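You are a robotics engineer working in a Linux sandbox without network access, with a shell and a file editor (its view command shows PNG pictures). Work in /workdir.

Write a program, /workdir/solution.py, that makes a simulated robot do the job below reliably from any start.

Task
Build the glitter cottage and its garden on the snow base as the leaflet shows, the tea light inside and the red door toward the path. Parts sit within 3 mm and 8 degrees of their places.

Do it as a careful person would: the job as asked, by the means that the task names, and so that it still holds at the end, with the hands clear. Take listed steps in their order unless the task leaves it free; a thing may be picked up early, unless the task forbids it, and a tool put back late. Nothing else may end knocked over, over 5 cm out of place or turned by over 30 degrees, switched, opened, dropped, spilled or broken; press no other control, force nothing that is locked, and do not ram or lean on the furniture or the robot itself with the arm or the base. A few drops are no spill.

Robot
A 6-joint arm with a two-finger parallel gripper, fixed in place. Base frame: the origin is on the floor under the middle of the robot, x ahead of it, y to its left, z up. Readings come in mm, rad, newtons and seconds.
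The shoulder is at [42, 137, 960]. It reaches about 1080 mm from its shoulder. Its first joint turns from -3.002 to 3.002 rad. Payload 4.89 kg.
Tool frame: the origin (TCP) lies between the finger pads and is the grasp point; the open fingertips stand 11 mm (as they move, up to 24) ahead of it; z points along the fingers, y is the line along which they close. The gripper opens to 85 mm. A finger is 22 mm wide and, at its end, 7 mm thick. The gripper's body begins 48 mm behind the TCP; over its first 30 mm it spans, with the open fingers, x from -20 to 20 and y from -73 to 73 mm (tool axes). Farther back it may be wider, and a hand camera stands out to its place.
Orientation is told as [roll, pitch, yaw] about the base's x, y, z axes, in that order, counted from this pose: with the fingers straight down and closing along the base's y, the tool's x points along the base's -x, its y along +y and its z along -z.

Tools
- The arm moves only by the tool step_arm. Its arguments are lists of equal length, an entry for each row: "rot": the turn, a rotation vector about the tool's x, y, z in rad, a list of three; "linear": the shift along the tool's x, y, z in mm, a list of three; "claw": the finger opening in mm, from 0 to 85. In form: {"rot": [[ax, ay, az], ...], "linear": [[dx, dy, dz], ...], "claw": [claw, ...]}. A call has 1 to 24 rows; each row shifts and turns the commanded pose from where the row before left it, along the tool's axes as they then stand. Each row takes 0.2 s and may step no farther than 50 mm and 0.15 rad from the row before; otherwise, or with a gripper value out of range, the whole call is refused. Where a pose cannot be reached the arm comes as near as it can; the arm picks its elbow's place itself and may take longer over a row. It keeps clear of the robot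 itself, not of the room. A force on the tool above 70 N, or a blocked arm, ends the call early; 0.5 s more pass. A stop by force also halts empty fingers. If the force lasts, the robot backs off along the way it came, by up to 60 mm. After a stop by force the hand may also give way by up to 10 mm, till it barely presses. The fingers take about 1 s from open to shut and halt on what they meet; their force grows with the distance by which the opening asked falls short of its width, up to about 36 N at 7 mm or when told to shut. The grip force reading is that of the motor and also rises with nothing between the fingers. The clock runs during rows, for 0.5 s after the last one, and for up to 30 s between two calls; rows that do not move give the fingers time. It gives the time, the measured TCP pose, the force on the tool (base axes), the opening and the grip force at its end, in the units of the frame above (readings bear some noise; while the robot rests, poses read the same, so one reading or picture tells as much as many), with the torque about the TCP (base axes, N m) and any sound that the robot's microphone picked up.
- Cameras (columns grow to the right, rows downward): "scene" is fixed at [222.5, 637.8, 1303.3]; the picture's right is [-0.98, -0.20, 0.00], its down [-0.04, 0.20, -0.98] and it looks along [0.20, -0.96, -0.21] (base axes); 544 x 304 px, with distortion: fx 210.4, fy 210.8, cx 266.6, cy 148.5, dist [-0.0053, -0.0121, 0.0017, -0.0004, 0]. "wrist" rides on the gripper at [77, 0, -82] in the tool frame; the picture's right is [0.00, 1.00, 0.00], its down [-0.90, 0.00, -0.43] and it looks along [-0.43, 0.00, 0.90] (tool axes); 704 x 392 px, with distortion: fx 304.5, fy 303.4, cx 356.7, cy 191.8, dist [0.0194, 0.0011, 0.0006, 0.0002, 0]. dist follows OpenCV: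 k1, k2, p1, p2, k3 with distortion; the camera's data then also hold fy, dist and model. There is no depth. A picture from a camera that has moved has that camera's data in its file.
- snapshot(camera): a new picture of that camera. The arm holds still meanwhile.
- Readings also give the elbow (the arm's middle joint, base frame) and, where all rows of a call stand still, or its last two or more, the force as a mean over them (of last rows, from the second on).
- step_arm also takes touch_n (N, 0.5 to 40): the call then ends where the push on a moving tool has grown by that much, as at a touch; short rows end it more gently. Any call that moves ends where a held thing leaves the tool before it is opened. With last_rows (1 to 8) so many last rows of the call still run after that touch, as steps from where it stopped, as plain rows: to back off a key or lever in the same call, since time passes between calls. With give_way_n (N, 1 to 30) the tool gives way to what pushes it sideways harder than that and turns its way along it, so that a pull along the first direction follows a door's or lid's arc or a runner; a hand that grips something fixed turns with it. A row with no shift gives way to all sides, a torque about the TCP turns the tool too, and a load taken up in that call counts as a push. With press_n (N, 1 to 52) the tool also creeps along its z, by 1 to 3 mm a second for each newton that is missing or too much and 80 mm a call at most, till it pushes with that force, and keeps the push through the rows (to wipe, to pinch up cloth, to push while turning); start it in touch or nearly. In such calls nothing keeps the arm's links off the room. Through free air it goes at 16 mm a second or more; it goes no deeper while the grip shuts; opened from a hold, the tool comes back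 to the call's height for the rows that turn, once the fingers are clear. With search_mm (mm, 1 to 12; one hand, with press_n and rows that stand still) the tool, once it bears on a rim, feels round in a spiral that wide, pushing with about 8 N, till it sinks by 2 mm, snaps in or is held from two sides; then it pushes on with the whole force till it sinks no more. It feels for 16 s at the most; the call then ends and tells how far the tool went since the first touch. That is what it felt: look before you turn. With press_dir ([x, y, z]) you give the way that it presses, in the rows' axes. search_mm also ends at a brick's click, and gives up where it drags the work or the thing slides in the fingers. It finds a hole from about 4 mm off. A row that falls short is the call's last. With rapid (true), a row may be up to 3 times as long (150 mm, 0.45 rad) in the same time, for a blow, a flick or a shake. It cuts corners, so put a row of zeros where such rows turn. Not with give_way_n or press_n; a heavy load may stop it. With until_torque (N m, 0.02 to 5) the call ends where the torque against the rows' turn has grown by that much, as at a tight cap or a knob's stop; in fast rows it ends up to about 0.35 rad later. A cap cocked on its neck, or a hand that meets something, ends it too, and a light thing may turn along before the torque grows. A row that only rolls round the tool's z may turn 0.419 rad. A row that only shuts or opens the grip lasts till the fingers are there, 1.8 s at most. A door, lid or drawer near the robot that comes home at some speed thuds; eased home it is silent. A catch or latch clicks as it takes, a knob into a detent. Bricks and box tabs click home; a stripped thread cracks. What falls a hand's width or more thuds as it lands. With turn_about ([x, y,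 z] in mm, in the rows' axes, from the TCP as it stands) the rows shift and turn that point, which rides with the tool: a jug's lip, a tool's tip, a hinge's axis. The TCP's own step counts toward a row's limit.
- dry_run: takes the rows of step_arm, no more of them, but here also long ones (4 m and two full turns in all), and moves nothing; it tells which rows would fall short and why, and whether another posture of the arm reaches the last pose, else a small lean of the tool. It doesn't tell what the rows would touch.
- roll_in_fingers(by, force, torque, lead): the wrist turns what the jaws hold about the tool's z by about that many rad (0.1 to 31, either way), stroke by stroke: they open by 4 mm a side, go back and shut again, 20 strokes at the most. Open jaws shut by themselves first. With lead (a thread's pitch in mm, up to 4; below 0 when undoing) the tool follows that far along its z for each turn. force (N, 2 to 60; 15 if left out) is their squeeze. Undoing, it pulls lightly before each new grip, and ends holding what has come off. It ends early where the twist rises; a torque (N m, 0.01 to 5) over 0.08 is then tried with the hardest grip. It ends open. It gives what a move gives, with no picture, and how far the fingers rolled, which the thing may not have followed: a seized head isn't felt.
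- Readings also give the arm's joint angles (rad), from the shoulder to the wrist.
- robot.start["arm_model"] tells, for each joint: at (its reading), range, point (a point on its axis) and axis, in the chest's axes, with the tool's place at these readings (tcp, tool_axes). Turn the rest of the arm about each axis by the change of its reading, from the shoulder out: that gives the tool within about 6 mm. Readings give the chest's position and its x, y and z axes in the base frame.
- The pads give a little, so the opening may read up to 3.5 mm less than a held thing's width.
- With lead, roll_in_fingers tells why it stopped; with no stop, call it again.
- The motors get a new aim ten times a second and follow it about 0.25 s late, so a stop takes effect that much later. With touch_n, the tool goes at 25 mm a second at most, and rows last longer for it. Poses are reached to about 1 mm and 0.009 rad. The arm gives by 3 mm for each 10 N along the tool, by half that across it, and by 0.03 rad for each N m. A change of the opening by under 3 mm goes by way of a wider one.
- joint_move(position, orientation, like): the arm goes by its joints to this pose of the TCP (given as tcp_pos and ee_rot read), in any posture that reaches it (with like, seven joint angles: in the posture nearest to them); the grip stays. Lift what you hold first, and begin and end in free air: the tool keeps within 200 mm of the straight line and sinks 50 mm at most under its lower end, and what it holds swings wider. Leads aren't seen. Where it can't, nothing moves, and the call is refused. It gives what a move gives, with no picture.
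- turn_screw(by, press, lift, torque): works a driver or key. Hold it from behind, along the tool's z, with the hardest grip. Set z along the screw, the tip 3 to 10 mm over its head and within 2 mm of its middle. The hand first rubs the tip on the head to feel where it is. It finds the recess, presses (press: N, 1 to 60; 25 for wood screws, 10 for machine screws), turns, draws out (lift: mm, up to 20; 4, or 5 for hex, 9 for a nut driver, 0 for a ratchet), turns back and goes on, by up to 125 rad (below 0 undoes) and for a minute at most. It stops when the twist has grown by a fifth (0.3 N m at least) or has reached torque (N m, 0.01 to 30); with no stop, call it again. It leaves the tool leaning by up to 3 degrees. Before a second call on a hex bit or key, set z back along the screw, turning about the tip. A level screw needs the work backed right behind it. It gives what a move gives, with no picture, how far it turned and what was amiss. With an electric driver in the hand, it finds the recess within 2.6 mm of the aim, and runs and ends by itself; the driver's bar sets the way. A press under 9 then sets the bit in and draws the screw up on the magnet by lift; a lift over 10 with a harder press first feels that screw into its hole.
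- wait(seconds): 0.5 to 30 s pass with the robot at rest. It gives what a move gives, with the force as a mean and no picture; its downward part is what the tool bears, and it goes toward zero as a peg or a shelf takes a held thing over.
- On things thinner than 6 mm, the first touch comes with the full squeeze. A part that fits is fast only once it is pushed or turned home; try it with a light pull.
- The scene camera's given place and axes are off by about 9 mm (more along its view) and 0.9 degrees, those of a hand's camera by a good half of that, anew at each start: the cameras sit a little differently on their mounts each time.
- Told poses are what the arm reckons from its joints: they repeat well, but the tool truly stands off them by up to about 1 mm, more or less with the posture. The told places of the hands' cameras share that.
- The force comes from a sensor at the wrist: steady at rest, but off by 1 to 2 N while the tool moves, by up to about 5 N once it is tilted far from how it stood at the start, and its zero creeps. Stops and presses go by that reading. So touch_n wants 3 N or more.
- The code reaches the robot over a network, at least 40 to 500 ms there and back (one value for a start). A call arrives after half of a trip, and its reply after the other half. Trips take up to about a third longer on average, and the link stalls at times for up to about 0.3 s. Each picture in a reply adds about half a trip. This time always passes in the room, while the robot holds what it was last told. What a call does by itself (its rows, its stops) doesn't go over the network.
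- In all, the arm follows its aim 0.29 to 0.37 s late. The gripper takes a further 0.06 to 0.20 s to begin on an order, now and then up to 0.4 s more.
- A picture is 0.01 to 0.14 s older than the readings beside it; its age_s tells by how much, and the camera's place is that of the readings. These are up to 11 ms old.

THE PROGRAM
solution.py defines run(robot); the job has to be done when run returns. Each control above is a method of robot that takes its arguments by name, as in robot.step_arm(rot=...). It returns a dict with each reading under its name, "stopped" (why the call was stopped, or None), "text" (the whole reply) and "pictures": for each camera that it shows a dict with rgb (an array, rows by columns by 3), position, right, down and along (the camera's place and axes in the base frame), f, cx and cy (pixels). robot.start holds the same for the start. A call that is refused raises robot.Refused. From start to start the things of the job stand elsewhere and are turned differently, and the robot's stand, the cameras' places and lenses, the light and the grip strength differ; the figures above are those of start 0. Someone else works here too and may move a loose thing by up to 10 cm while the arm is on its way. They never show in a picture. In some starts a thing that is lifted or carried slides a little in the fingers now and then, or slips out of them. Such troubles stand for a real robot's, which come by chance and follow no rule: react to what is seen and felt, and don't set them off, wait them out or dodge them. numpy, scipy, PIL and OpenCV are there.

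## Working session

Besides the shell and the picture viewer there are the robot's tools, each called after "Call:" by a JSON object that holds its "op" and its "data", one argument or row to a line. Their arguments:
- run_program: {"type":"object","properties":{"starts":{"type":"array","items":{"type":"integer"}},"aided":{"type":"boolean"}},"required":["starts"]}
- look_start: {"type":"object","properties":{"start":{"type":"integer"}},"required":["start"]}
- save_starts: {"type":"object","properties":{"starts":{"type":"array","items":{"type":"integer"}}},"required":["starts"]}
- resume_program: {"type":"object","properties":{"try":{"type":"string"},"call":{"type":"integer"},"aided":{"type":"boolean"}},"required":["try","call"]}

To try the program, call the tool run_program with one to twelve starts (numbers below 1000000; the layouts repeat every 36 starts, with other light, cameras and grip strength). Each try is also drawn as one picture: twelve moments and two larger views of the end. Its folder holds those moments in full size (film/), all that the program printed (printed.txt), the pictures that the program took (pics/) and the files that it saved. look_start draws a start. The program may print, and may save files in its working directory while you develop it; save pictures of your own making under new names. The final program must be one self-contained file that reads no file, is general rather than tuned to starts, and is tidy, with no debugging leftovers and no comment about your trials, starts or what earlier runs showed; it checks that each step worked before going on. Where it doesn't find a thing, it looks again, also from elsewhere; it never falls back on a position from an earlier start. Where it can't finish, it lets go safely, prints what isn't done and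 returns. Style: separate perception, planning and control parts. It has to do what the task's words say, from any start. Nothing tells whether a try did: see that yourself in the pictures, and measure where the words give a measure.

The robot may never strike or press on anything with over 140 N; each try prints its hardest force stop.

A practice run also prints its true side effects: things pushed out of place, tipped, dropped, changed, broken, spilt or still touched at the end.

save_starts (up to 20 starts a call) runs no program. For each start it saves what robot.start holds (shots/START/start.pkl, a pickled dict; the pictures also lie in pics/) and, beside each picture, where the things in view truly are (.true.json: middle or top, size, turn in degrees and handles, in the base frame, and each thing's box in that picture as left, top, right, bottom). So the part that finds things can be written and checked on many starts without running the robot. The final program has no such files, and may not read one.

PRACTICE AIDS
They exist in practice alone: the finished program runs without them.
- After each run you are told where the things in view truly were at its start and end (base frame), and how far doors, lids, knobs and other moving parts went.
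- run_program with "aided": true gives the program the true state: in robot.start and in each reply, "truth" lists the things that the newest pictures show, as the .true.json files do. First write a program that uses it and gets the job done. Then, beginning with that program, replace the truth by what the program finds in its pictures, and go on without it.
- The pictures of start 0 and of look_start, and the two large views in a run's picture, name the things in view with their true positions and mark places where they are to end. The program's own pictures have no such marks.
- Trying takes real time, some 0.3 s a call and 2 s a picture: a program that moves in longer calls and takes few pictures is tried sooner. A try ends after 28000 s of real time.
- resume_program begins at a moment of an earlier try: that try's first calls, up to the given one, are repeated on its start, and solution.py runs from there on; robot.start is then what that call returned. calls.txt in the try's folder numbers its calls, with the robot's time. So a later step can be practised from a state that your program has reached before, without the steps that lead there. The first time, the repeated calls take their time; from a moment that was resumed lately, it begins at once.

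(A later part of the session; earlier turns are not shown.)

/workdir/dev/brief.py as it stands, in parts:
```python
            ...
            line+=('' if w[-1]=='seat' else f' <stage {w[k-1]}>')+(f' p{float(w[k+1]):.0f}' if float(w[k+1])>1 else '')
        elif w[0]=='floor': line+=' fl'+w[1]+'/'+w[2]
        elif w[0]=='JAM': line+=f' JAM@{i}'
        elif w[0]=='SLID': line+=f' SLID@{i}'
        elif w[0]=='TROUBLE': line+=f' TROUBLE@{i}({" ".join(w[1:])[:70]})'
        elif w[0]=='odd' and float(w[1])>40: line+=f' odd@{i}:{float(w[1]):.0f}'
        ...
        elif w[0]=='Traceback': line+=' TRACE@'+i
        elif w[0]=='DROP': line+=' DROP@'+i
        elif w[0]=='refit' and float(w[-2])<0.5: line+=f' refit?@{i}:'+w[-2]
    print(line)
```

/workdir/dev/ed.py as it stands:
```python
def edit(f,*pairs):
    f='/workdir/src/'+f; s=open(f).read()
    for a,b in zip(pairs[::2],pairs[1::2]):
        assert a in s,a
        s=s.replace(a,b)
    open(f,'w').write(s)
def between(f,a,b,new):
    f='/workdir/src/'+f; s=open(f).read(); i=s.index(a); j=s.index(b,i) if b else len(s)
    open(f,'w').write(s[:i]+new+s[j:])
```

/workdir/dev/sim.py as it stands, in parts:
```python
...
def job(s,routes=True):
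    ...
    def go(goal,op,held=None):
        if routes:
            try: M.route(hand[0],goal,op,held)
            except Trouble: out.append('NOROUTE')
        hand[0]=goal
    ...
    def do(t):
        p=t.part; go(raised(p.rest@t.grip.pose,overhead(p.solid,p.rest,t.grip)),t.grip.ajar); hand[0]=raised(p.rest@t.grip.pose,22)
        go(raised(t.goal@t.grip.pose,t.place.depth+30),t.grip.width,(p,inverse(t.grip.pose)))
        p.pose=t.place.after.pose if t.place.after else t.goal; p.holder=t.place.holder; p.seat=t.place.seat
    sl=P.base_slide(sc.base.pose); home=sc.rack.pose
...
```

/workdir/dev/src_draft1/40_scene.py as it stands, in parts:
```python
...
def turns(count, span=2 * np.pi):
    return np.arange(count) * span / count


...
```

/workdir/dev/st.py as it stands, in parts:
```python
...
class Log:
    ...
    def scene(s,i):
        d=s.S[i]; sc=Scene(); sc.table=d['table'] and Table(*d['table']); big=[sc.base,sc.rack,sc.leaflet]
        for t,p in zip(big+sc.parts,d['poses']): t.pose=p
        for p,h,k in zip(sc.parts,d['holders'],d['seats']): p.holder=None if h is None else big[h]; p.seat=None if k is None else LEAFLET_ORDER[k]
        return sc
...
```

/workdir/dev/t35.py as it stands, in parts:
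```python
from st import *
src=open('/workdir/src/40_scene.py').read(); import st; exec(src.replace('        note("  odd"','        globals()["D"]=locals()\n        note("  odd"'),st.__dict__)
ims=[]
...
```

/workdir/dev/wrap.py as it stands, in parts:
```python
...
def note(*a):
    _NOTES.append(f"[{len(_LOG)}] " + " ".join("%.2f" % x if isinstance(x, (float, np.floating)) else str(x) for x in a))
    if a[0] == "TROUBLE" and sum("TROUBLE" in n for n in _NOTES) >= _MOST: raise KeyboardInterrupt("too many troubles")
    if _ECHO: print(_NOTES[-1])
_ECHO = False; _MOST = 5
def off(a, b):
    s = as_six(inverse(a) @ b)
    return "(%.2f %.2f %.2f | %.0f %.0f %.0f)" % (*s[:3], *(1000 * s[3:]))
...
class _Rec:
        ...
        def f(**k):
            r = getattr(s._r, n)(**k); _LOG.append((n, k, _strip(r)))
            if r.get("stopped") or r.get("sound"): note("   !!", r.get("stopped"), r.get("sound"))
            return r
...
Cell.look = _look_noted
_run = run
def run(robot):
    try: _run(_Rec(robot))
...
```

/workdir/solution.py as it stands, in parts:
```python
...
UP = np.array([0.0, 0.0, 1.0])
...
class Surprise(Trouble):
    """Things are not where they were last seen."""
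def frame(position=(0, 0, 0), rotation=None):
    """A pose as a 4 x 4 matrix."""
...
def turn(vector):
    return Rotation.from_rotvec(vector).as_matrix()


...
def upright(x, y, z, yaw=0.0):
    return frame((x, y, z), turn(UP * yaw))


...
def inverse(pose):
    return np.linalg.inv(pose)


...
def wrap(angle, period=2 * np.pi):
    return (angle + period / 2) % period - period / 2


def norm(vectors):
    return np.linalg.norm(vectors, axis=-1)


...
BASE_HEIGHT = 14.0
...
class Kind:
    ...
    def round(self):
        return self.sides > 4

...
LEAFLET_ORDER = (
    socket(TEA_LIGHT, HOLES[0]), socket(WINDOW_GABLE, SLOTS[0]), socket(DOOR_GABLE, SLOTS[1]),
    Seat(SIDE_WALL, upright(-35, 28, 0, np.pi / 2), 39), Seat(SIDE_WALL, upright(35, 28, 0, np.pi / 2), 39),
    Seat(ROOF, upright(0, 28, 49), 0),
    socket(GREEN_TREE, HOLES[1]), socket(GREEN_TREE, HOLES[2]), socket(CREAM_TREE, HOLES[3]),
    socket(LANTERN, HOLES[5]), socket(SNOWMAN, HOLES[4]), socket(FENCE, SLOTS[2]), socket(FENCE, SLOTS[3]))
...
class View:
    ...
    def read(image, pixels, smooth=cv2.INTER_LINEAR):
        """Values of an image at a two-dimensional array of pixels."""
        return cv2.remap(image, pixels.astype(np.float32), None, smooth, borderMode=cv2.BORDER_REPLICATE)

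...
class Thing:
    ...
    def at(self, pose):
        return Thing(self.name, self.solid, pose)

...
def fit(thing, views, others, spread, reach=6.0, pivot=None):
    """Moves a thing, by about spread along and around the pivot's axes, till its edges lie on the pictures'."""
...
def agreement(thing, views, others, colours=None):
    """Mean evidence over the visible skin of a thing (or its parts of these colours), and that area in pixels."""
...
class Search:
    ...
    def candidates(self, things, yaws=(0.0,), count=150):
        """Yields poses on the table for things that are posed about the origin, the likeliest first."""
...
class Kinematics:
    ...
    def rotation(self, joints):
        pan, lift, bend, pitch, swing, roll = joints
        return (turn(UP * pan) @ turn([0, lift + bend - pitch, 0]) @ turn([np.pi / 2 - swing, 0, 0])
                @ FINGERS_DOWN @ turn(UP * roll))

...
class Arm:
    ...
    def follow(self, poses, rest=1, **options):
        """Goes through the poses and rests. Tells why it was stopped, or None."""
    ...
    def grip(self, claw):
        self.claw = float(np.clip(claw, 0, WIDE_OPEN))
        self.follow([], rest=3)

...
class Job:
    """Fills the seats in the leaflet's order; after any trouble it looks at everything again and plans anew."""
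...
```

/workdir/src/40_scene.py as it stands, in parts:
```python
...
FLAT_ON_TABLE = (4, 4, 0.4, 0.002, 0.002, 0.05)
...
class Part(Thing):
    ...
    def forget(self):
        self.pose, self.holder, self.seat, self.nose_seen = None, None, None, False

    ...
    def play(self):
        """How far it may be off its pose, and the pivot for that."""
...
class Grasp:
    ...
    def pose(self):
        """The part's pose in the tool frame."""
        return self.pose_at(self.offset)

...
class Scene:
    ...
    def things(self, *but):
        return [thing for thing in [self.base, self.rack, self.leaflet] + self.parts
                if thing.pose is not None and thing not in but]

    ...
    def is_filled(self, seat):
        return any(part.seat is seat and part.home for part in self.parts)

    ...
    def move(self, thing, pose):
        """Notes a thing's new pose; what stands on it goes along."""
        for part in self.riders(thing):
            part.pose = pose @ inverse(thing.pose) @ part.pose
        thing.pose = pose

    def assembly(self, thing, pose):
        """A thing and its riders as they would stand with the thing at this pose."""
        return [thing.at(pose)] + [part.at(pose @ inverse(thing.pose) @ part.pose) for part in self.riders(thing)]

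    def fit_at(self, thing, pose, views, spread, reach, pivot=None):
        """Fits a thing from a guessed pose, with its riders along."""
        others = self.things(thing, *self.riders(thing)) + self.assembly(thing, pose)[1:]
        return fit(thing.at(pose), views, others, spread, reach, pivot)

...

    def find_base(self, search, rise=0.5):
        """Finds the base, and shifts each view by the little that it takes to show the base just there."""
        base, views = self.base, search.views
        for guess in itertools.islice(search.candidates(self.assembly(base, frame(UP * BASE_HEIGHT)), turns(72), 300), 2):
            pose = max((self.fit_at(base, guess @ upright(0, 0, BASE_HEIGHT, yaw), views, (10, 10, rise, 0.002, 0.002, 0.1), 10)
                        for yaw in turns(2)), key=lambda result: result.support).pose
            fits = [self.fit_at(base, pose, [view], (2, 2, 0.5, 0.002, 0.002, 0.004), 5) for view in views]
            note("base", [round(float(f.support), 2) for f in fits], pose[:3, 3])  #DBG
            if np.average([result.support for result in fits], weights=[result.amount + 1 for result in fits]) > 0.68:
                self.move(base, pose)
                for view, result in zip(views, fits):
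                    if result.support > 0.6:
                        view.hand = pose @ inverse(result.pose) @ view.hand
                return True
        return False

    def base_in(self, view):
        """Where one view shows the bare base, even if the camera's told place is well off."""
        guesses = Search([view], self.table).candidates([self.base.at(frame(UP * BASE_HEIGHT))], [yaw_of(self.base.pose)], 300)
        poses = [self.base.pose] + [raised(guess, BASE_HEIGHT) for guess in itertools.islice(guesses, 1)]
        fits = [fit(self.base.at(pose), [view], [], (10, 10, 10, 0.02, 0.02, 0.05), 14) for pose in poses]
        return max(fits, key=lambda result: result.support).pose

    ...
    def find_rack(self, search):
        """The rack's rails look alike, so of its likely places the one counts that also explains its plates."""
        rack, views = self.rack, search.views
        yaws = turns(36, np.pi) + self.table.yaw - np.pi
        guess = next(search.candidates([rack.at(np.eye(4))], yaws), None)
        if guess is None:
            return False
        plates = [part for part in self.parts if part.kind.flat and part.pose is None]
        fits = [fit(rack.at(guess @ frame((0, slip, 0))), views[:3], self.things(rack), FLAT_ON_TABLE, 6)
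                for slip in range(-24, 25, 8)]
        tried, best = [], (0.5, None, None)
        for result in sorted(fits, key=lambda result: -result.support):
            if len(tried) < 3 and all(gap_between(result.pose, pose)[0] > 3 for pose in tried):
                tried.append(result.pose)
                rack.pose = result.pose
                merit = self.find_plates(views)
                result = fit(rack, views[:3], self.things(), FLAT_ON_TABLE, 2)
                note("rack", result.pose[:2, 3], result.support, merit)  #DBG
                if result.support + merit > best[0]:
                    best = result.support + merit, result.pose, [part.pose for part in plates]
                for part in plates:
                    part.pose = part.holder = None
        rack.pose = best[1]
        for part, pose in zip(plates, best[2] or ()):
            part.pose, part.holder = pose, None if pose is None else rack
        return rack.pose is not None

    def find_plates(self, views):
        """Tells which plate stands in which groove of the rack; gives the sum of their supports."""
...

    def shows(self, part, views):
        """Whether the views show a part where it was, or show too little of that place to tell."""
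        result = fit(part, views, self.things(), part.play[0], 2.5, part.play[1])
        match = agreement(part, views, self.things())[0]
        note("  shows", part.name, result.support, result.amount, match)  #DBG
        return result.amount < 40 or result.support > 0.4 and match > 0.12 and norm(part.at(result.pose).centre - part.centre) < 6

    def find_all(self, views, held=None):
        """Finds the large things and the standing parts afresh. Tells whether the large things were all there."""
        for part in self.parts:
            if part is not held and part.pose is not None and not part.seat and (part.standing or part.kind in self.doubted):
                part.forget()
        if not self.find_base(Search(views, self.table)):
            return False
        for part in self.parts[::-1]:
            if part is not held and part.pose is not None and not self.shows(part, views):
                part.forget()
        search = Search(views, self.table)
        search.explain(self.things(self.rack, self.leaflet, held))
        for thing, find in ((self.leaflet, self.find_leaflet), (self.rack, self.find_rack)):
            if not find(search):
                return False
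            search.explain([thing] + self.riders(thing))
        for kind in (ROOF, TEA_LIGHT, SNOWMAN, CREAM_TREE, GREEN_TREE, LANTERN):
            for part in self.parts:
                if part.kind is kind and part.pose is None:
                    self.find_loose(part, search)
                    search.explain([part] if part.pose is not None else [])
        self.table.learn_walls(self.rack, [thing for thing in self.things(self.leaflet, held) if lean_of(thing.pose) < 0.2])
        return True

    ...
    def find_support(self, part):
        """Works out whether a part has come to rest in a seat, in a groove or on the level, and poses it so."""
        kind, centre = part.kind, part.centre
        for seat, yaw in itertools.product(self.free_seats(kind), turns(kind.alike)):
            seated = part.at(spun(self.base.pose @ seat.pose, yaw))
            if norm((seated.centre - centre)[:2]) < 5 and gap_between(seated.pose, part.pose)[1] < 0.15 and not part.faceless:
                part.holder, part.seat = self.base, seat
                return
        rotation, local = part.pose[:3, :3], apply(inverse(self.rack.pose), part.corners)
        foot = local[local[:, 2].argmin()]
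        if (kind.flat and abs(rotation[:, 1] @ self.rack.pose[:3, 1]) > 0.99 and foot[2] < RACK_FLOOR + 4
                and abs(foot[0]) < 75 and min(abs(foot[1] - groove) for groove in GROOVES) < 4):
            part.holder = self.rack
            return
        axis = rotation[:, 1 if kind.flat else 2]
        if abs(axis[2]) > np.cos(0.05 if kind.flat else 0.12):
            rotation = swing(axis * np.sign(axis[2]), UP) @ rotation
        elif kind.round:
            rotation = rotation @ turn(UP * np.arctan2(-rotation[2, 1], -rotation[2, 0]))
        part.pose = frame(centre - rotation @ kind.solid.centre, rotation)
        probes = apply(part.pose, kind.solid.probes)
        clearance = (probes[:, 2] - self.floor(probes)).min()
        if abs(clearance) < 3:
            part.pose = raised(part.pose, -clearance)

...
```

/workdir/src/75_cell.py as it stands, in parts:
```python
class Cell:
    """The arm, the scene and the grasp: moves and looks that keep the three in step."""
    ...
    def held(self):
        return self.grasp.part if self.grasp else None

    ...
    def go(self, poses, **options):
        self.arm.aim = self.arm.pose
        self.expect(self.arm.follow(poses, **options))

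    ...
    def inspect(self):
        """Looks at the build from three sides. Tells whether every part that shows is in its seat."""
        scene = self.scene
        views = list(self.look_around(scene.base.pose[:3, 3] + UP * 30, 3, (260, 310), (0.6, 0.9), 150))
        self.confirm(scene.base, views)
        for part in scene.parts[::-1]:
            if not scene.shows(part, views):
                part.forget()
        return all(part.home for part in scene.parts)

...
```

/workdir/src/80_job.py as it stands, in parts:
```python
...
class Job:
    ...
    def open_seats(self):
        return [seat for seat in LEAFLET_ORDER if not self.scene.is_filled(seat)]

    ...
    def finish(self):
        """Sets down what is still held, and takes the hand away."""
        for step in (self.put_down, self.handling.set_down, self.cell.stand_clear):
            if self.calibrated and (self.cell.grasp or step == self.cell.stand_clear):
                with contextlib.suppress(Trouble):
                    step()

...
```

```bash
cd /workdir/dev && python - <<'E'
from ed import *
edit('40_scene.py','''        fits = [fit(rack.at(guess @ frame((0, slip, 0))), views[:3], self.things(rack), FLAT_ON_TABLE, 6)
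                for slip in range(-24, 25, 8)]
        tried, best = [], (0.5, None, None)
''','''        starts = [guess @ frame((0, slip, 0)) for slip in range(-24, 25, 8)] + [rack.pose] * (rack.pose is not None)
        fits = [fit(rack.at(start), views[:3], self.things(rack), FLAT_ON_TABLE, 6) for start in starts]
        tried, best = [], (0.5, rack.pose, None)
''','''        return rack.pose is not None

''','''        return best[2] is not None

''','rotation @ turn(UP * np.arctan2(-rotation[2, 1], -rotation[2, 0]))','rotation @ turn(UP * wrap(np.arctan2(rotation[2, 1], rotation[2, 0]), 2 * np.pi / kind.sides))')
between('40_scene.py','    def find_base(self','    def base_in(','''    def align(self, pose, views):
        """If the views show the base near this pose, notes that and shifts each by the little that it is off."""
        fits = [self.fit_at(self.base, pose, [view], (2, 2, 0.5, 0.002, 0.002, 0.004), 5) for view in views]
        note("base", [round(float(f.support), 2) for f in fits], pose[:3, 3])  #DBG
        if np.average([result.support for result in fits], weights=[result.amount + 1 for result in fits]) < 0.68:
            return False
        self.move(self.base, pose)
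        for view, result in zip(views, fits):
            if result.support > 0.6:
                view.hand = pose @ inverse(result.pose) @ view.hand
        return True

    def find_base(self, search, rise=0.5):
        base, views = self.base, search.views
        for guess in itertools.islice(search.candidates(self.assembly(base, frame(UP * BASE_HEIGHT)), turns(72), 300), 2):
            fits = [self.fit_at(base, guess @ upright(0, 0, BASE_HEIGHT, yaw), views, (10, 10, rise, 0.002, 0.002, 0.1), 10)
                    for yaw in turns(2)]
            if self.align(max(fits, key=lambda result: result.support).pose, views):
                return True
        return False

''')
between('40_scene.py','    def shows(self','    def find_all(','''    def verify(self, part, views, close=False):
        """Forgets a part unless the views show it where it was, or show too little to tell. Close views also measure it."""
        result = fit(part, views, self.things(), part.play[0], 2.5, part.play[1])
        match, shift = agreement(part, views, self.things())[0], norm(part.at(result.pose).centre - part.centre)
        note("  shows", part.name, result.support, result.amount, match, off(part.pose, result.pose))  #DBG
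        if result.amount > 40 and (result.support < 0.4 or match < 0.12 or shift > 6):
            part.forget()
        elif close and result.amount > 100:
            part.pose = result.pose

''')
edit('40_scene.py','''            if part is not held and part.pose is not None and not self.shows(part, views):
                part.forget()
''','''            if part is not held and part.pose is not None:
                self.verify(part, views)
''')
edit('75_cell.py','''        for part in scene.parts[::-1]:
            if not scene.shows(part, views):
                part.forget()
''','''        scene.align(scene.base.pose, views)
        for part in scene.parts[::-1]:
            scene.verify(part, views, close=True)
''')
s=open('wrap.py').read()
s=s.replace('_ECHO = False; _MOST = 5','_ECHO = False; _MOST = 30')
s=s.replace('_run = run\n','''_DROP = 0.0; _dropped = set(); _skip = set(); _rng = []
_travel = Cell.travel
def _travel_dropping(c, goal):
    if not _rng: _rng.append(np.random.default_rng(int(abs(c.start["tcp_pos"][0] * 1000 + c.start["tcp_pos"][1] * 10)) + _SEED))
    if c.grasp and c.held not in _dropped and _tb.extract_stack()[-2].name == "put":
        _dropped.add(c.held)
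        route = _rng[0].random() < _DROP and c.motion.route(c.arm.pose, goal, c.arm.opening, c.load)
        if route:
            k = int(_rng[0].integers(1, len(route))); c.go(route[:k], rest=0); note("DROP", c.held.name, c.held.centre)
            c.arm.claw = c.grasp.grip.width + 5; c.arm.follow(route[k:k + 3], rest=3); p = c.held; c.grasp = None; p.forget()
            raise Surprise(f"the {p.name} was dropped")
    _travel(c, goal)
Cell.travel = _travel_dropping
_build = Job.build
def _build_on(j):
    while True:
        r = _build(j)
        if not (r and _DROP and j.open_seats): return r
        s = j.open_seats[0]; i = LEAFLET_ORDER.index(s); note("SKIP", s.kind.name, r); print("SKIP", s.kind.name, r[:60])
        if j.cell.grasp: j.finish()
        _skip.update(LEAFLET_ORDER[i:6] if 0 < i < 3 else [s])
Job.build = _build_on
Job.open_seats = property(lambda j: [s for s in LEAFLET_ORDER if not j.scene.is_filled(s) and s not in _skip])
_inspect = Cell.inspect
Cell.inspect = lambda c: True if _skip else _inspect(c)
_SEED = 0
_run = run
''')
open('wrap.py','w').write(s)
s=open('brief.py').read()
s=s.replace("elif w[0]=='DROP': line+=' DROP@'+i","elif w[0]=='DROP': line+=' DROP@'+i\n        elif w[0]=='SKIP': line+=' SKIP@'+i\n        elif w[0]=='fallen': line+=f' fallen@{i}(l{float(w[-2]):.0f} r{w[-1]})'")
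s=s.replace("elif w[0]=='TROUBLE': line","elif w[0]=='TROUBLE' and 'was dropped' not in t: line").replace("elif w[0]=='floor': line+=' fl'+w[1]+'/'+w[2]","elif w[0]=='floor' and abs(float(w[1])+float(w[2]))>1.5: line+=' fl'+w[1]+'/'+w[2]")
s=s.replace("[:70]})'","[:60].replace(\"the \",\"\")})'")
open('brief.py','w').write(s)
E
cat build.sh; sed -i 's/^_DROP = [0-9.]*/_DROP = 0.3/' wrap.py; sh build.sh; cd /workdir; python -m pyflakes solution.py 2>/dev/null | head; cd dev; sed -i 's/try: M.route(hand\[0\],goal,op,held)/if not M.route(hand[0],goal,op,held): out.append("NOROUTE")/; /except Trouble: out.append/d; s/p.seat=t.place.seat$/p.seat=t.place.seat/' sim.py; timeout 550 python sim.py 6 8 16 24 35 12
```

```text
cd /workdir
if [ "$1" = final ]; then cat src/*.py | grep -v '#DBG$' > solution.py; else cat src/*.py dev/wrap.py > solution.py; fi
python -c "import ast;ast.parse(open('solution.py').read())" && wc -l solution.py
2839 solution.py
6 17s <clear green tree True> [snow base 44mm -14d] TL [rack 45mm -16d] WG30 DG10 [back] SW SW10(3.3) ro GT30 GT30(3.1) CT30(3.5) la20 sn fe(4.2) fe
8 7s [snow base 25mm -0d] <stage20 2.9> TL [rack 0mm -8d] WG40 [back] DG30 SW SW ro30(4.1) GT GT10 CT10(4.0) la10 sn10 fe(3.0) fe
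16 4s [snow base 25mm 7d] TL10 [rack 0mm -25d] WG-40 DG20 [back] SW SW10(3.1) ro40(3.4) GT10 GT-30(3.7) CT10 la10 sn fe(3.4) fe
24 8s [snow base 25mm -0d] TL [rack 0mm -25d] WG40 DG30 [back] SW <stage30 1.7> SW ro30 GT20 GT30 CT20 la sn10 fe(3.1) fe
35 3s TL10 [rack 30mm 0d] WG30 [back] DG20 SW SW ro30 GT10 GT10 CT10 la10 sn fe(4.2) fe
12 5s TL [rack 30mm -0d] WG40 DG-10 [back] SW SW ro30 GT10 <stage20 2.5> GT CT10 la10 <stage20 1.6> sn fe(4.2) fe
```

```bash
cd /workdir && ls && ls src dev && wc -l src/*.py && grep -n "^_DROP\|^_MOST\|^_SEED" dev/wrap.py && sh dev/build.sh && timeout 60 python -c "import solution; print('ok')"
```

```text
dev
pics
runs
shots
solution.py
src
start0
view
dev:
ba0.py
brief.py
build.sh
calls.py
col0.py
common.py
ed.py
events.py
exp_scene.py
exp_survey.py
fine.py
fine2.py
lay.py
leaf.py
lib0.py
lib1.py
meas.py
meas2.py
ortho.py
pics.py
poses.pkl
reach.py
replay.py
restate.py
scenes.pkl
scn.py
shapefit.py
sheet.py
sim.py
snap.py
src_017
src_018
src_draft1
st.py
t1.py
t10.py
t11.py
t12.py
t13.py
t2.py
t20.py
t21.py
t22.py
t23.py
t24.py
t3.py
t30.py
t31.py
t32.py
t33.py
t34.py
t35.py
t36.py
t37.py
t38.py
t4.py
t5.py
t6.py
t7.py
t8.py
t9.py
tk.py
wrap.py

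src:
00_head.py
10_kit.py
20_view.py
25_fit.py
30_table.py
35_search.py
37_hunt.py
40_scene.py
50_kin.py
55_plan.py
60_task.py
70_arm.py
75_cell.py
78_hands.py
80_job.py
   154 src/00_head.py
   418 src/10_kit.py
   118 src/20_view.py
   218 src/25_fit.py
    68 src/30_table.py
   125 src/35_search.py
   126 src/37_hunt.py
   410 src/40_scene.py
    70 src/50_kin.py
   145 src/55_plan.py
   266 src/60_task.py
    98 src/70_arm.py
   186 src/75_cell.py
   217 src/78_hands.py
   150 src/80_job.py
  2769 total
37:_DROP = 0.3; _dropped = set(); _skip = set(); _rng = []
62:_SEED = 0
2839 solution.py
ok
```

```bash
cd /workdir && cat src/00_head.py src/10_kit.py
```

```text
"""Builds the glitter cottage and its garden on the snow base.

The file runs from the bottom up: geometry and the kit's measures, perception,
planning, control, and last the job itself. Lengths are in mm, angles in rad.
"""
import contextlib
import itertools
from dataclasses import dataclass, field, replace
from functools import cached_property, lru_cache

import cv2
import numpy as np
from scipy import ndimage
from scipy.optimize import least_squares
from scipy.spatial import ConvexHull
from scipy.spatial.transform import Rotation


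# =============================================================================
# Geometry
# =============================================================================

UP = np.array([0.0, 0.0, 1.0])
FINGERS_DOWN = np.diag([-1.0, 1.0, -1.0])


class Trouble(Exception):
    """A step did not work out."""


class Surprise(Trouble):
    """Things are not where they were last seen."""


class Impasse(Trouble):
    """There is no plan for things as they were last seen."""


def frame(position=(0, 0, 0), rotation=None):
    """A pose as a 4 x 4 matrix."""
    pose = np.eye(4)
    pose[:3, 3] = position
    if rotation is not None:
        pose[:3, :3] = rotation
    return pose


def turn(vector):
    return Rotation.from_rotvec(vector).as_matrix()


def turn_vector(rotation):
    return Rotation.from_matrix(rotation).as_rotvec()


def upright(x, y, z, yaw=0.0):
    return frame((x, y, z), turn(UP * yaw))


def nudge(six):
    """The pose made of a shift and a rotation vector."""
    return frame(six[:3], turn(six[3:]))


def as_six(pose):
    return np.r_[pose[:3, 3], turn_vector(pose[:3, :3])]


def inverse(pose):
    return np.linalg.inv(pose)


def apply(pose, points):
    return np.asarray(points, float) @ pose[:3, :3].T + pose[:3, 3]


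def shifted(pose, shift):
    return frame(pose[:3, 3] + shift, pose[:3, :3])


def raised(pose, height):
    return shifted(pose, UP * height)


def spun(pose, yaw):
    """A pose turned about its own z."""
    return pose @ upright(0, 0, 0, yaw)


def turns(count, span=2 * np.pi):
    return np.arange(count) * span / count


def yaw_of(pose):
    return np.arctan2(pose[1, 0], pose[0, 0])


def lean_of(pose):
    return np.arccos(np.clip(pose[2, 2], -1, 1))


def heading(angle):
    return np.array([np.cos(angle), np.sin(angle), 0.0])


def wrap(angle, period=2 * np.pi):
    return (angle + period / 2) % period - period / 2


def norm(vectors):
    return np.linalg.norm(vectors, axis=-1)


def unit(vectors):
    return vectors / np.maximum(norm(vectors), 1e-9)[..., None]


def swing(a, b):
    """The smallest rotation that takes the direction a to b."""
    axis = np.cross(a, b)
    return turn(unit(axis) * np.arctan2(norm(axis), np.dot(a, b)))


def gap_between(a, b):
    """Distance and angle between two poses."""
    return norm(a[:3, 3] - b[:3, 3]), norm(turn_vector(a[:3, :3].T @ b[:3, :3]))


def blend(a, b, share):
    rotation = a[:3, :3] @ turn(share * turn_vector(a[:3, :3].T @ b[:3, :3]))
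    return frame(a[:3, 3] + share * (b[:3, 3] - a[:3, 3]), rotation)


def line_of_poses(a, b, step=40.0, turn_step=0.12):
    """Poses from just after a up to b, on a straight line."""
    distance, angle = gap_between(a, b)
    count = max(1, int(np.ceil(max(distance / step, angle / turn_step))))
    return [blend(a, b, (i + 1) / count) for i in range(count)]


def hand_rotation(yaw, pitch=0.0):
    """Fingers down, the camera looking toward yaw; pitch swings the fingers that way too."""
    return turn(UP * yaw) @ turn([0, -pitch, 0]) @ FINGERS_DOWN


def way_up(hands):
    """The steepest way along which the pads slide off what is between them."""
    closing = hands[..., :3, 1]
    return unit(UP - closing * closing[..., 2:])


def told_pose(reply):
    return frame(reply["tcp_pos"], Rotation.from_euler("xyz", reply["ee_rot"]).as_matrix() @ FINGERS_DOWN)



# =============================================================================
# Shapes of the kit and of the hand
# =============================================================================

class Piece:
    """A convex piece of one colour. Only the outlines of crisp pieces are measured."""

    def __init__(self, points, colour, crisp=True):
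        hull = ConvexHull(points)
        _, first, face = np.unique(hull.equations.round(4), axis=0, return_index=True, return_inverse=True)
        self.planes, self.corners = hull.equations[first], hull.points[hull.vertices]
        self.triangles, self.normals = hull.points[hull.simplices], hull.equations[:, :3]
        self.colour, self.crisp = colour, crisp
        self.edges = [(*hull.points[np.delete(simplex, k)], face[i], face[j])
                      for i, simplex in enumerate(hull.simplices)
                      for k, j in enumerate(hull.neighbors[i]) if i < j and face[i] != face[j]]


def block(xs, ys, zs, colour, crisp=True):
    return Piece(list(itertools.product(xs, ys, zs)), colour, crisp)


def panel(outline, ys, colour, crisp=True):
    """An outline of (x, z) points, thickened along y."""
    return Piece([(x, y, z) for x, z in outline for y in ys], colour, crisp)


def slab(outline, zs, colour, crisp=True):
    """An outline of (x, y) points, thickened along z."""
    return Piece([(x, y, z) for x, y in outline for z in zs], colour, crisp)


def oval(x, y, a, b=None, count=28):
    angles = (np.arange(count) + 0.5) * 2 * np.pi / count
    swell = 2 / (1 + np.cos(np.pi / count))
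    return np.c_[x + swell * a * np.cos(angles), y + swell * (b or a) * np.sin(angles)]


def turned(profile, colour, crisp=True, count=28):
    """A round piece from its (radius, z) profile."""
    return Piece([(x, y, z) for radius, z in profile for x, y in oval(0, 0, radius, count=count)], colour, crisp)


def ball(radius, height, colour, crisp=True):
    angles = np.linspace(-1.35, 1.35, 8)
    return turned(zip(radius * np.cos(angles), height + radius * np.sin(angles)), colour, crisp, count=16)


class Solid:
    """A rigid thing made of convex pieces, with samples along its edges and on its skin."""

    SKIN_POINTS = 2000

    def __init__(self, pieces, spacing=2.0):
        self.pieces = pieces
        self.colours = np.array([piece.colour for piece in pieces])
        self.planes = np.vstack([piece.planes for piece in pieces])
        self.first = np.cumsum([0] + [len(piece.planes) for piece in pieces])[:-1]
        self.corners = np.vstack([piece.corners for piece in pieces])
        self.low, self.high = self.corners.min(0), self.corners.max(0)
        self.centre = (self.low + self.high) / 2
        self.radius = norm(self.corners - self.centre).max()
        self.spacing = spacing

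    @cached_property
    def rims(self):
        """Samples of the edges: point, direction, two faces, piece, length, and whether both faces lie bare."""
        rows = []
        for index, piece in enumerate(self.pieces):
            for a, b, *faces in piece.edges if piece.crisp else ():
                length = norm(b - a)
                count = max(1, round(length / self.spacing))
                rows += [(a + (b - a) * (i + 0.5) / count, (b - a) / length, self.first[index] + np.array(faces),
                          index, length / count) for i in range(count) if length > 0.3]
        columns = [np.array(column) for column in zip(*rows)]
        normals = self.planes[columns[2], :3]
        inward = unit(normals[:, ::-1] - normals * (normals[:, 0] * normals[:, 1]).sum(1)[:, None, None])
        bare = self.distance(columns[0][:, None] + 0.1 * normals - 0.2 * inward) > 0.01
        return [column[bare.any(1)] for column in columns + [bare.all(1)]]

    @cached_property
    def areas(self):
        triangles = np.vstack([piece.triangles for piece in self.pieces])
        return triangles, norm(np.cross(triangles[:, 1] - triangles[:, 0], triangles[:, 2] - triangles[:, 0])) / 2

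    @property
    def skin_area(self):
        """The area that each point of the skin stands for."""
        return self.areas[1].sum() / self.SKIN_POINTS

    @cached_property
    def skin(self):
        """Points spread evenly over the outer surface, with their normals and colours."""
        triangles, areas = self.areas
        normals = np.vstack([piece.normals for piece in self.pieces])
        colours = np.repeat(self.colours, [len(piece.normals) for piece in self.pieces])
        steps = np.arange(self.SKIN_POINTS) + 0.5
        which = np.searchsorted(np.cumsum(areas), steps * self.skin_area)
        a, b = np.sqrt(steps * 0.754878 % 1), steps * 0.569840 % 1
        points = np.einsum("nk,nkj->nj", np.c_[1 - a, a * (1 - b), a * b], triangles[which])
        outside = self.distance(points + 0.05 * normals[which]) > 0.04
        return points[outside], normals[which][outside], colours[which][outside]

    @cached_property
    def probes(self):
        """Points a few mm apart on the edges, to test for collisions."""
        points = np.vstack([np.linspace(a, b, int(norm(b - a) / 4) + 2) for piece in self.pieces
                            for a, b, *_ in piece.edges])
        return points[np.unique(np.round(points / max(3, self.radius / 14)), axis=0, return_index=True)[1]]

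    @cached_property
    def outline(self):
        """The corners of a plate's outline, in its middle plane."""
        corners = np.unique(np.vstack([piece.corners * [1, 0, 1] for piece in self.pieces if piece.crisp]).round(2), axis=0)
        ring = np.array([heading(angle + 0.1)[[0, 2, 1]] for angle in turns(12)])
        cover = (self.distance(corners[:, None] + 0.3 * ring) < 0).mean(1)
        return corners[(abs(cover - 0.5) > 0.05) & (cover < 1)]

    def distance(self, points):
        """How far points lie outside the solid, at least."""
        heights = points @ self.planes[:, :3].T + self.planes[:, 3]
        return np.maximum.reduceat(heights, self.first, axis=-1).min(-1)

    def cast(self, origin, rays):
        """How far each unit ray goes to meet the solid (inf for a miss), and which piece it meets."""
        depth, piece = np.full(len(rays), np.inf), np.zeros(len(rays), int)
        near = norm(np.cross(rays, self.centre - origin)) < self.radius
        if near.any():
            slope = rays[near] @ self.planes[:, :3].T + 1e-12
            reach = -(self.planes[:, :3] @ origin + self.planes[:, 3]) / slope
            enter = np.maximum.reduceat(np.where(slope < 0, reach, -np.inf), self.first, axis=1)
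            leave = np.minimum.reduceat(np.where(slope > 0, reach, np.inf), self.first, axis=1)
            enter[(enter > leave) | (enter < 0)] = np.inf
            depth[near], piece[near] = enter.min(1), enter.argmin(1)
        return depth, piece


WIDE_OPEN = 85.0
CAMERA_SLANT = 0.443
BASE_HEIGHT = 14.0
HOLE_DEPTH = 7.0
SLOT_DEPTH = 10.0
RACK_FLOOR = 5.0
RACK_GROOVE_DEPTH = 11.0
GROOVES = (-110, -66, -22, 22, 66, 110)
FACES = (-1.5, 1.5)
HOLES = ((0, 28, 18.4), (-85, 50, 9.9), (85, 50, 9.9), (-75, -22, 9.9), (80, -20, 12.9), (-30, -40, 7.9))
SLOTS = ((0, 58, 45.5), (0, -2, 45.5), (-58, -68, 35.5), (58, -68, 35.5))
STONES = ((3, -15), (-3, -29), (3, -43), (-3, -57), (3, -71))


def base_shape():
    """The snow base; its frame lies in its top, with the path toward -y."""
    outline = np.vstack([oval(x, y, 10, count=16) for x in (-100, 100) for y in (-70, 70)])
    film = (0, 0.02)
    return Solid([slab(outline, (-0.02, 0), "white"), slab(outline, (-BASE_HEIGHT, -0.02), "shade", False)]
                 + [slab(oval(*hole), film, "socket") for hole in HOLES]
                 + [block((x - half, x + half), (y - 1.68, y + 1.68), film, "socket") for x, y, half in SLOTS]
                 + [slab(oval(x, y, 8.1, 5.8, count=12), film, "stone") for x, y in STONES], spacing=3.0)


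def rack_shape():
    rails = [block((-50, 50), (y + side * 2.1, y + side * 8.9), (RACK_FLOOR, RACK_FLOOR + RACK_GROOVE_DEPTH), "wood")
             for y in GROOVES for side in (-1, 1)]
    return Solid([block((-50, 50), (-125, 125), (0, RACK_FLOOR), "wood")] + rails, spacing=4.0)


def leaflet_shape():
    """The leaning leaflet with its prop; its frame lies in the middle of its foot, and it leans toward +x."""
    sheet = Piece([(x + depth, y, z) for x, z in ((0, 3), (149, 263.5)) for y in (-210, 210) for depth in (0, 1.5)], "paper")
    prop = Piece([(x, y, z) for x, z in ((6, 0), (193, 0), (153, 258)) for y in (-200, 200)], "shade", False)
    return Solid([sheet, prop], spacing=6.0)


def window(half, height):
    return block((-half, half), (-1.55, 1.55), (height - half, height + half), "pane", False)


def gable_shape(feature):
    def eave(x):
        return x, 100 - abs(x) * 0.748

    horns = [panel([(side * 36.9, 36), (side * 45, 36), eave(side * 45), eave(side * 38.3), (side * 36.9, 68.5)],
                   FACES, "blue") for side in (-1, 1)]
    middle = panel([(-33.1, 36), (33.1, 36), (33.1, 71), eave(32), eave(0), eave(-32), (-33.1, 71)], FACES, "blue")
    return Solid([block((-45, 45), FACES, (0, 36), "blue"), middle, window(7.5, 73), feature] + horns)


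def wall_shape():
    legs = [block(xs, FACES, (0, 26.5), "pink") for xs in ((-40, -31.9), (-28.1, 28.1), (31.9, 40))]
    return Solid([block((-40, 40), FACES, (26.5, 58), "pink"), window(11, 32)] + legs)


def fence_shape():
    pickets = [panel([(x - 4.5, 19), (x + 4.5, 19), (x + 4.5, 31), (x, 36), (x - 4.5, 31)], FACES, "ivory")
               for x in np.linspace(-30.5, 30.5, 6)]
    return Solid([block((-35, 35), FACES, (0, 19), "ivory")] + pickets, spacing=1.5)


def roof_shape():
    slopes = [panel([(side * 55, 0), (side * 55, 3.6), (0, 44.8), (0, 41)], (-46, 46), "white") for side in (-1, 1)]
    gloom = panel([(-52, 0), (52, 0), (0, 39)], (-43, 43), "shade", False)
    return Solid(slopes + [gloom, block((-9, 9), (-9, 9), (38, 67.3), "red"),
                           block((-9.1, 9.1), (-9.1, 9.1), (67.3, 68.9), "white")], spacing=3.0)


def foot(radius, height, colour):
    return turned([(radius - 0.6, 0), (radius, 1), (radius, height)], colour, count=36)


def light_shape():
    return Solid([foot(17.9, 16.6, "ivory"), turned([(2.9, 16.6), (4.7, 23), (0.5, 34.5)], "amber", count=12)])


def tree_shape(colour):
    crown = turned([(11.1, 12), (12.9, 15), (12.8, 25), (9.6, 38), (5.8, 52), (1.7, 66)], colour, count=12)
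    return Solid([foot(9.5, 12, "wood"), crown])


def lantern_shape():
    return Solid([foot(7.5, 12.3, "black"), turned([(2.1, 12.3), (2.1, 46)], "black", count=12),
                  turned([(5.5, 46), (6.1, 58)], "amber", count=16),
                  turned([(7, 58), (0.5, 64.3)], "black", count=16)])


def snowman_shape():
    """The nose points along -y."""
    nose = Piece([(x, -9, 37 + z) for x, z in oval(0, 0, 1.8, count=6)] + [(0, -15.5, 37)], "carrot", False)
    return Solid([foot(12.5, 10.5, "snow"), ball(13.7, 19.7, "snow"), ball(10, 37.5, "snow"),
                  turned([(10, 28.5), (10, 31.5)], "red", False, 16), nose,
                  turned([(10, 43.7), (10, 45.2)], "black", count=16),
                  turned([(6, 45.2), (6, 54)], "black", count=16)])


def fingertip_lead(opening):
    """How far the fingertips stand ahead of the TCP."""
    return 24.3 - 57 * (1 - np.sqrt(1 - (opening / 114 - 0.1) ** 2))


@lru_cache(maxsize=None)
def fingers_shape(opening):
    """Both fingers with their links, in the tool frame."""
    inner, tip = opening / 2, fingertip_lead(opening)
    knuckle_y, knuckle_z = 55 + opening * 0.09, -63 - opening * 0.28
    outlines = [(11, [(inner, tip), (inner + 7.5, tip), (inner + 9, tip - 38), (inner, tip - 38)]),
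                (14, [(inner + 2, tip - 36), (inner + 13, tip - 28), (inner + 31, tip - 47), (inner + 28, tip - 57),
                      (inner + 2, tip - 49)]),
                (14, [(inner + 20, tip - 52), (inner + 31, tip - 47), (knuckle_y + 7, knuckle_z),
                      (knuckle_y, knuckle_z - 7), (knuckle_y - 6, knuckle_z)]),
                (20, [(inner + 2, tip - 42), (inner + 13, tip - 40), (20, -80), (7, -77)])]
    return Solid([Piece([(x, side * y, z) for y, z in outline for x in (-half, half)], "hand", False)
                  for half, outline in outlines for side in (-1, 1)])


@lru_cache(maxsize=None)
def hand_shape(opening, shut=None):
    """The gripper with its camera, in the tool frame; with shut, also the pads once they have closed to that."""
    pads = fingers_shape(shut).pieces[:2] if shut else []
    return Solid(fingers_shape(opening).pieces + pads + [
        turned([(38, -150), (38, -82)], "hand", count=12), block((-30, 30), (-38, 38), (-82, -62), "hand"),
        block((60, 102), (-22, 22), (-120, -72), "hand"), block((30, 90), (-15, 15), (-148, -105), "hand"),
        block((-64, -30), (-24, 24), (-118, -68), "hand")])


# =============================================================================
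# The parts, their grips and their seats
# =============================================================================

# How far a gripped part may sit off its place between the pads: along and around the tool's axes.
BY_FACES = (0.6, 0.6, 0.4, 0.003, 0.01, 0.004)
BY_ROUND = (0.6, 0.7, 0.35, 0.012, 0.008, 0.008)
BY_CORNERS = (0.8, 0.7, 0.6, 0.03, 0.04, 0.06)


@dataclass(frozen=True, eq=False)
class Grip:
    """The hand's pose in a thing's frame, the point between the pads, and the thing's width there."""
    pose: np.ndarray
    middle: np.ndarray
    width: float
    cost: float = 0.0
    slack: float = 13.0
    precise: bool = False
    edgewise: bool = False
    play: tuple = BY_FACES

    @property
    def ajar(self):
        """The opening at which the fingers pass over the thing."""
        return min(WIDE_OPEN, round(self.width + self.slack))

    @property
    def squeeze(self):
        """The opening that is asked for to hold the thing; a plate is held only lightly by its edges."""
        return self.width - (3.5 if self.edgewise else 9)

    def spun(self, yaw):
        return replace(self, pose=upright(0, 0, 0, yaw) @ self.pose, middle=turn(UP * yaw) @ self.middle)


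def pinch(middle, width, rotation, bite, slide=0.0, **traits):
    """A grip whose pads reach past its middle by bite, and lie off it by slide along their breadth."""
    middle = np.array(middle, float)
    position = middle - rotation[:, 2] * (fingertip_lead(width) - bite) + rotation[:, 0] * slide
    return Grip(frame(position, rotation), middle, width, **traits)


def pitched_grips(width, holds, precise_up_to, farthest, step=10, cost=0.0, play=BY_ROUND):
    """Grips that close along y, for each hold (x, z, bite, slide) and pitch; the first hold is the best."""
    return [pinch((x, 0, z), width, hand_rotation(0, pitch), bite, slide * np.sign(pitch),
                  cost=cost + 1.5 * abs(pitch) + 2 * np.clip(-pitch, 0, 0.35) + 0.5 * (index > 0), play=play,
                  precise=index == 0 and precise_up_to is not None and abs(pitch) < np.radians(precise_up_to + 1))
            for index, (x, z, bite, slide) in enumerate(holds)
            for pitch in np.radians(np.arange(-farthest, farthest + 1, step))]


def face_grips(middle, corner):
    """Grips on a plate's faces: at the middle of its top, and at either of its upper corners."""
    x, z = corner
    return pitched_grips(3, [middle, (x, z, 8, 0), (-x, z, 8, 0)], 40, 90, play=BY_FACES)


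def edge_grips(first, second, inward, leans=(0, 20, 35, 45, 55), cost=1.0):
    """Grips on a plate that lies flat, between two points (x, z) of its rim; the fingers lean to point inward."""
    first, second, inward = (np.array([x, 0, z], float) for x, z in (first, second, inward))
    middle, across, grips = (first + second) / 2, unit(second - first), []
    inward = unit(inward - across * (inward @ across))
    for face, lean, closing in itertools.product((-1, 1), np.radians(leans), (across, -across)):
        down = np.array([0, face, 0])
        along = down * np.cos(lean) + inward * np.sin(lean)
        rotation = np.array([np.cross(closing, along), closing, along]).T
        lowest = middle + 0.8 * down - (2.3 / np.tan(2 * lean) * inward if lean else 0)
        grip = pinch(lowest, norm(second - first), rotation, 0, -11 * np.sign(lean * rotation[:, 0] @ down),
                     cost=cost + lean, edgewise=True, play=BY_CORNERS)
        grips.append(replace(grip, middle=middle))
    return grips


@dataclass(frozen=True, eq=False)
class Kind:
    name: str
    solid: Solid
    grips: list
    sides: int = 36     # in how many turns about the part's z each grip can be taken
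    alike: int = 36     # in how many turns the part looks the same

    @property
    def flat(self):
        return self.sides == 2

    @property
    def round(self):
        return self.sides > 4

    def admits(self, grip):
        """Whether the open hand clears the part, and the pads close on nothing but their hold."""
        hand, probes = hand_shape(grip.ajar), apply(inverse(grip.pose), self.solid.probes)
        return (min(hand.distance(probes).min(), self.solid.distance(apply(grip.pose, hand.corners)).min()) > 1.5
                and (grip.edgewise or fingers_shape(grip.width).distance(probes).min() > -0.8))

    @cached_property
    def rows(self):
        """For each grip, the cheapest first, its turns about z; those that the part does not admit cost inf."""
        rows = [[grip.spun(yaw) for yaw in turns(self.sides)] for grip in sorted(self.grips, key=lambda grip: grip.cost)]
        return [[grip if self.admits(grip) else replace(grip, cost=np.inf) for grip in row] for row in rows]


DOOR = block((-11, 11), (-3.5, -1.4), (10, 50), "red", False)
GABLE_GRIPS = (face_grips((0, 84, 14, 0), (30, 60)) + edge_grips((26, 0), (40, 71), (-1, 0), (20, 35, 45, 55))
               + edge_grips((45.5, 0), (45.5, 71.3), (-1, 0), (0,)))
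TREE_GRIPS = pitched_grips(25, [(0, 20, 6.5, 0), (0, 20, 4, 5)], 30, 90)

TEA_LIGHT = Kind("tea light", light_shape(), (
    pitched_grips(36, [(0, 13.8, 2.6, 0), (0, 10.5, 3.5, -5)], 15, 130, step=5)
    + pitched_grips(9.4, [(0, 23.5, 2.5, -8)], None, 60, step=5, cost=3, play=BY_CORNERS)))
DOOR_GABLE = Kind("door gable", gable_shape(DOOR), GABLE_GRIPS, sides=2, alike=1)
WINDOW_GABLE = Kind("window gable", gable_shape(window(10, 42)), GABLE_GRIPS, sides=2, alike=2)
SIDE_WALL = Kind("side wall", wall_shape(), sides=2, alike=2, grips=(
    face_grips((0, 48, 10, 0), (28, 46))
    + edge_grips((-40, 44), (40, 44), (0, -1)) + edge_grips((20, 0), (20, 58), (-1, 0), cost=1.5)))
FENCE = Kind("fence", fence_shape(), sides=2, alike=2, grips=(
    face_grips((0, 26, 10, 0), (24, 24))
    + edge_grips((-35, 26), (35, 26), (0, -1)) + edge_grips((18.3, 0), (18.3, 36), (-1, 0), cost=2)))
ROOF = Kind("roof", roof_shape(), sides=4, alike=2, grips=(
    pitched_grips(18, [(0, 58, 9, 0), (0, 60, 6, 0)], 60, 110, play=BY_FACES)
    + [grip.spun(np.pi / 4) for grip in pitched_grips(25.5, [(0, 59, 7, 0)], 50, 60, cost=2, play=BY_CORNERS)]))
GREEN_TREE = Kind("green tree", tree_shape("fir"), TREE_GRIPS)
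CREAM_TREE = Kind("cream tree", tree_shape("straw"), TREE_GRIPS)
LANTERN = Kind("lantern", lantern_shape(), pitched_grips(13, [(0, 55, 8, 0), (0, 54, 3.5, 7)], 30, 90))
SNOWMAN = Kind("snowman", snowman_shape(), pitched_grips(27, [(0, 19.7, 6.5, 0), (0, 19.7, 4, 5)], 30, 90), alike=1)

RACK_GRIPS = [pinch((0, GROOVES[0], 12), 17.8, hand_rotation(yaw), 4.5) for yaw in turns(2)]
# One finger goes into an empty socket, the other over the edge.
BASE_GRIPS = [pinch(middle, width, hand_rotation(yaw + flip), 5, slack=7, edgewise=True) for flip in turns(2)
              for middle, width, yaw in (((98.4, -20, 0), 23.3, np.pi / 2), ((0, 61.4, 0), 37.2, 0))]


@dataclass(frozen=True, eq=False)
class Seat:
    """Where a part ends, in the base's frame, and how far it travels down in its guides to get there."""
    kind: Kind
    pose: np.ndarray
    depth: float


def socket(kind, place):
    depth = SLOT_DEPTH if kind.flat else HOLE_DEPTH
    return Seat(kind, upright(*place[:2], -depth), depth)


LEAFLET_ORDER = (
    socket(TEA_LIGHT, HOLES[0]), socket(WINDOW_GABLE, SLOTS[0]), socket(DOOR_GABLE, SLOTS[1]),
    Seat(SIDE_WALL, upright(-35, 28, 0, np.pi / 2), 39), Seat(SIDE_WALL, upright(35, 28, 0, np.pi / 2), 39),
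    Seat(ROOF, upright(0, 28, 49), 0),
    socket(GREEN_TREE, HOLES[1]), socket(GREEN_TREE, HOLES[2]), socket(CREAM_TREE, HOLES[3]),
    socket(LANTERN, HOLES[5]), socket(SNOWMAN, HOLES[4]), socket(FENCE, SLOTS[2]), socket(FENCE, SLOTS[3]))
```

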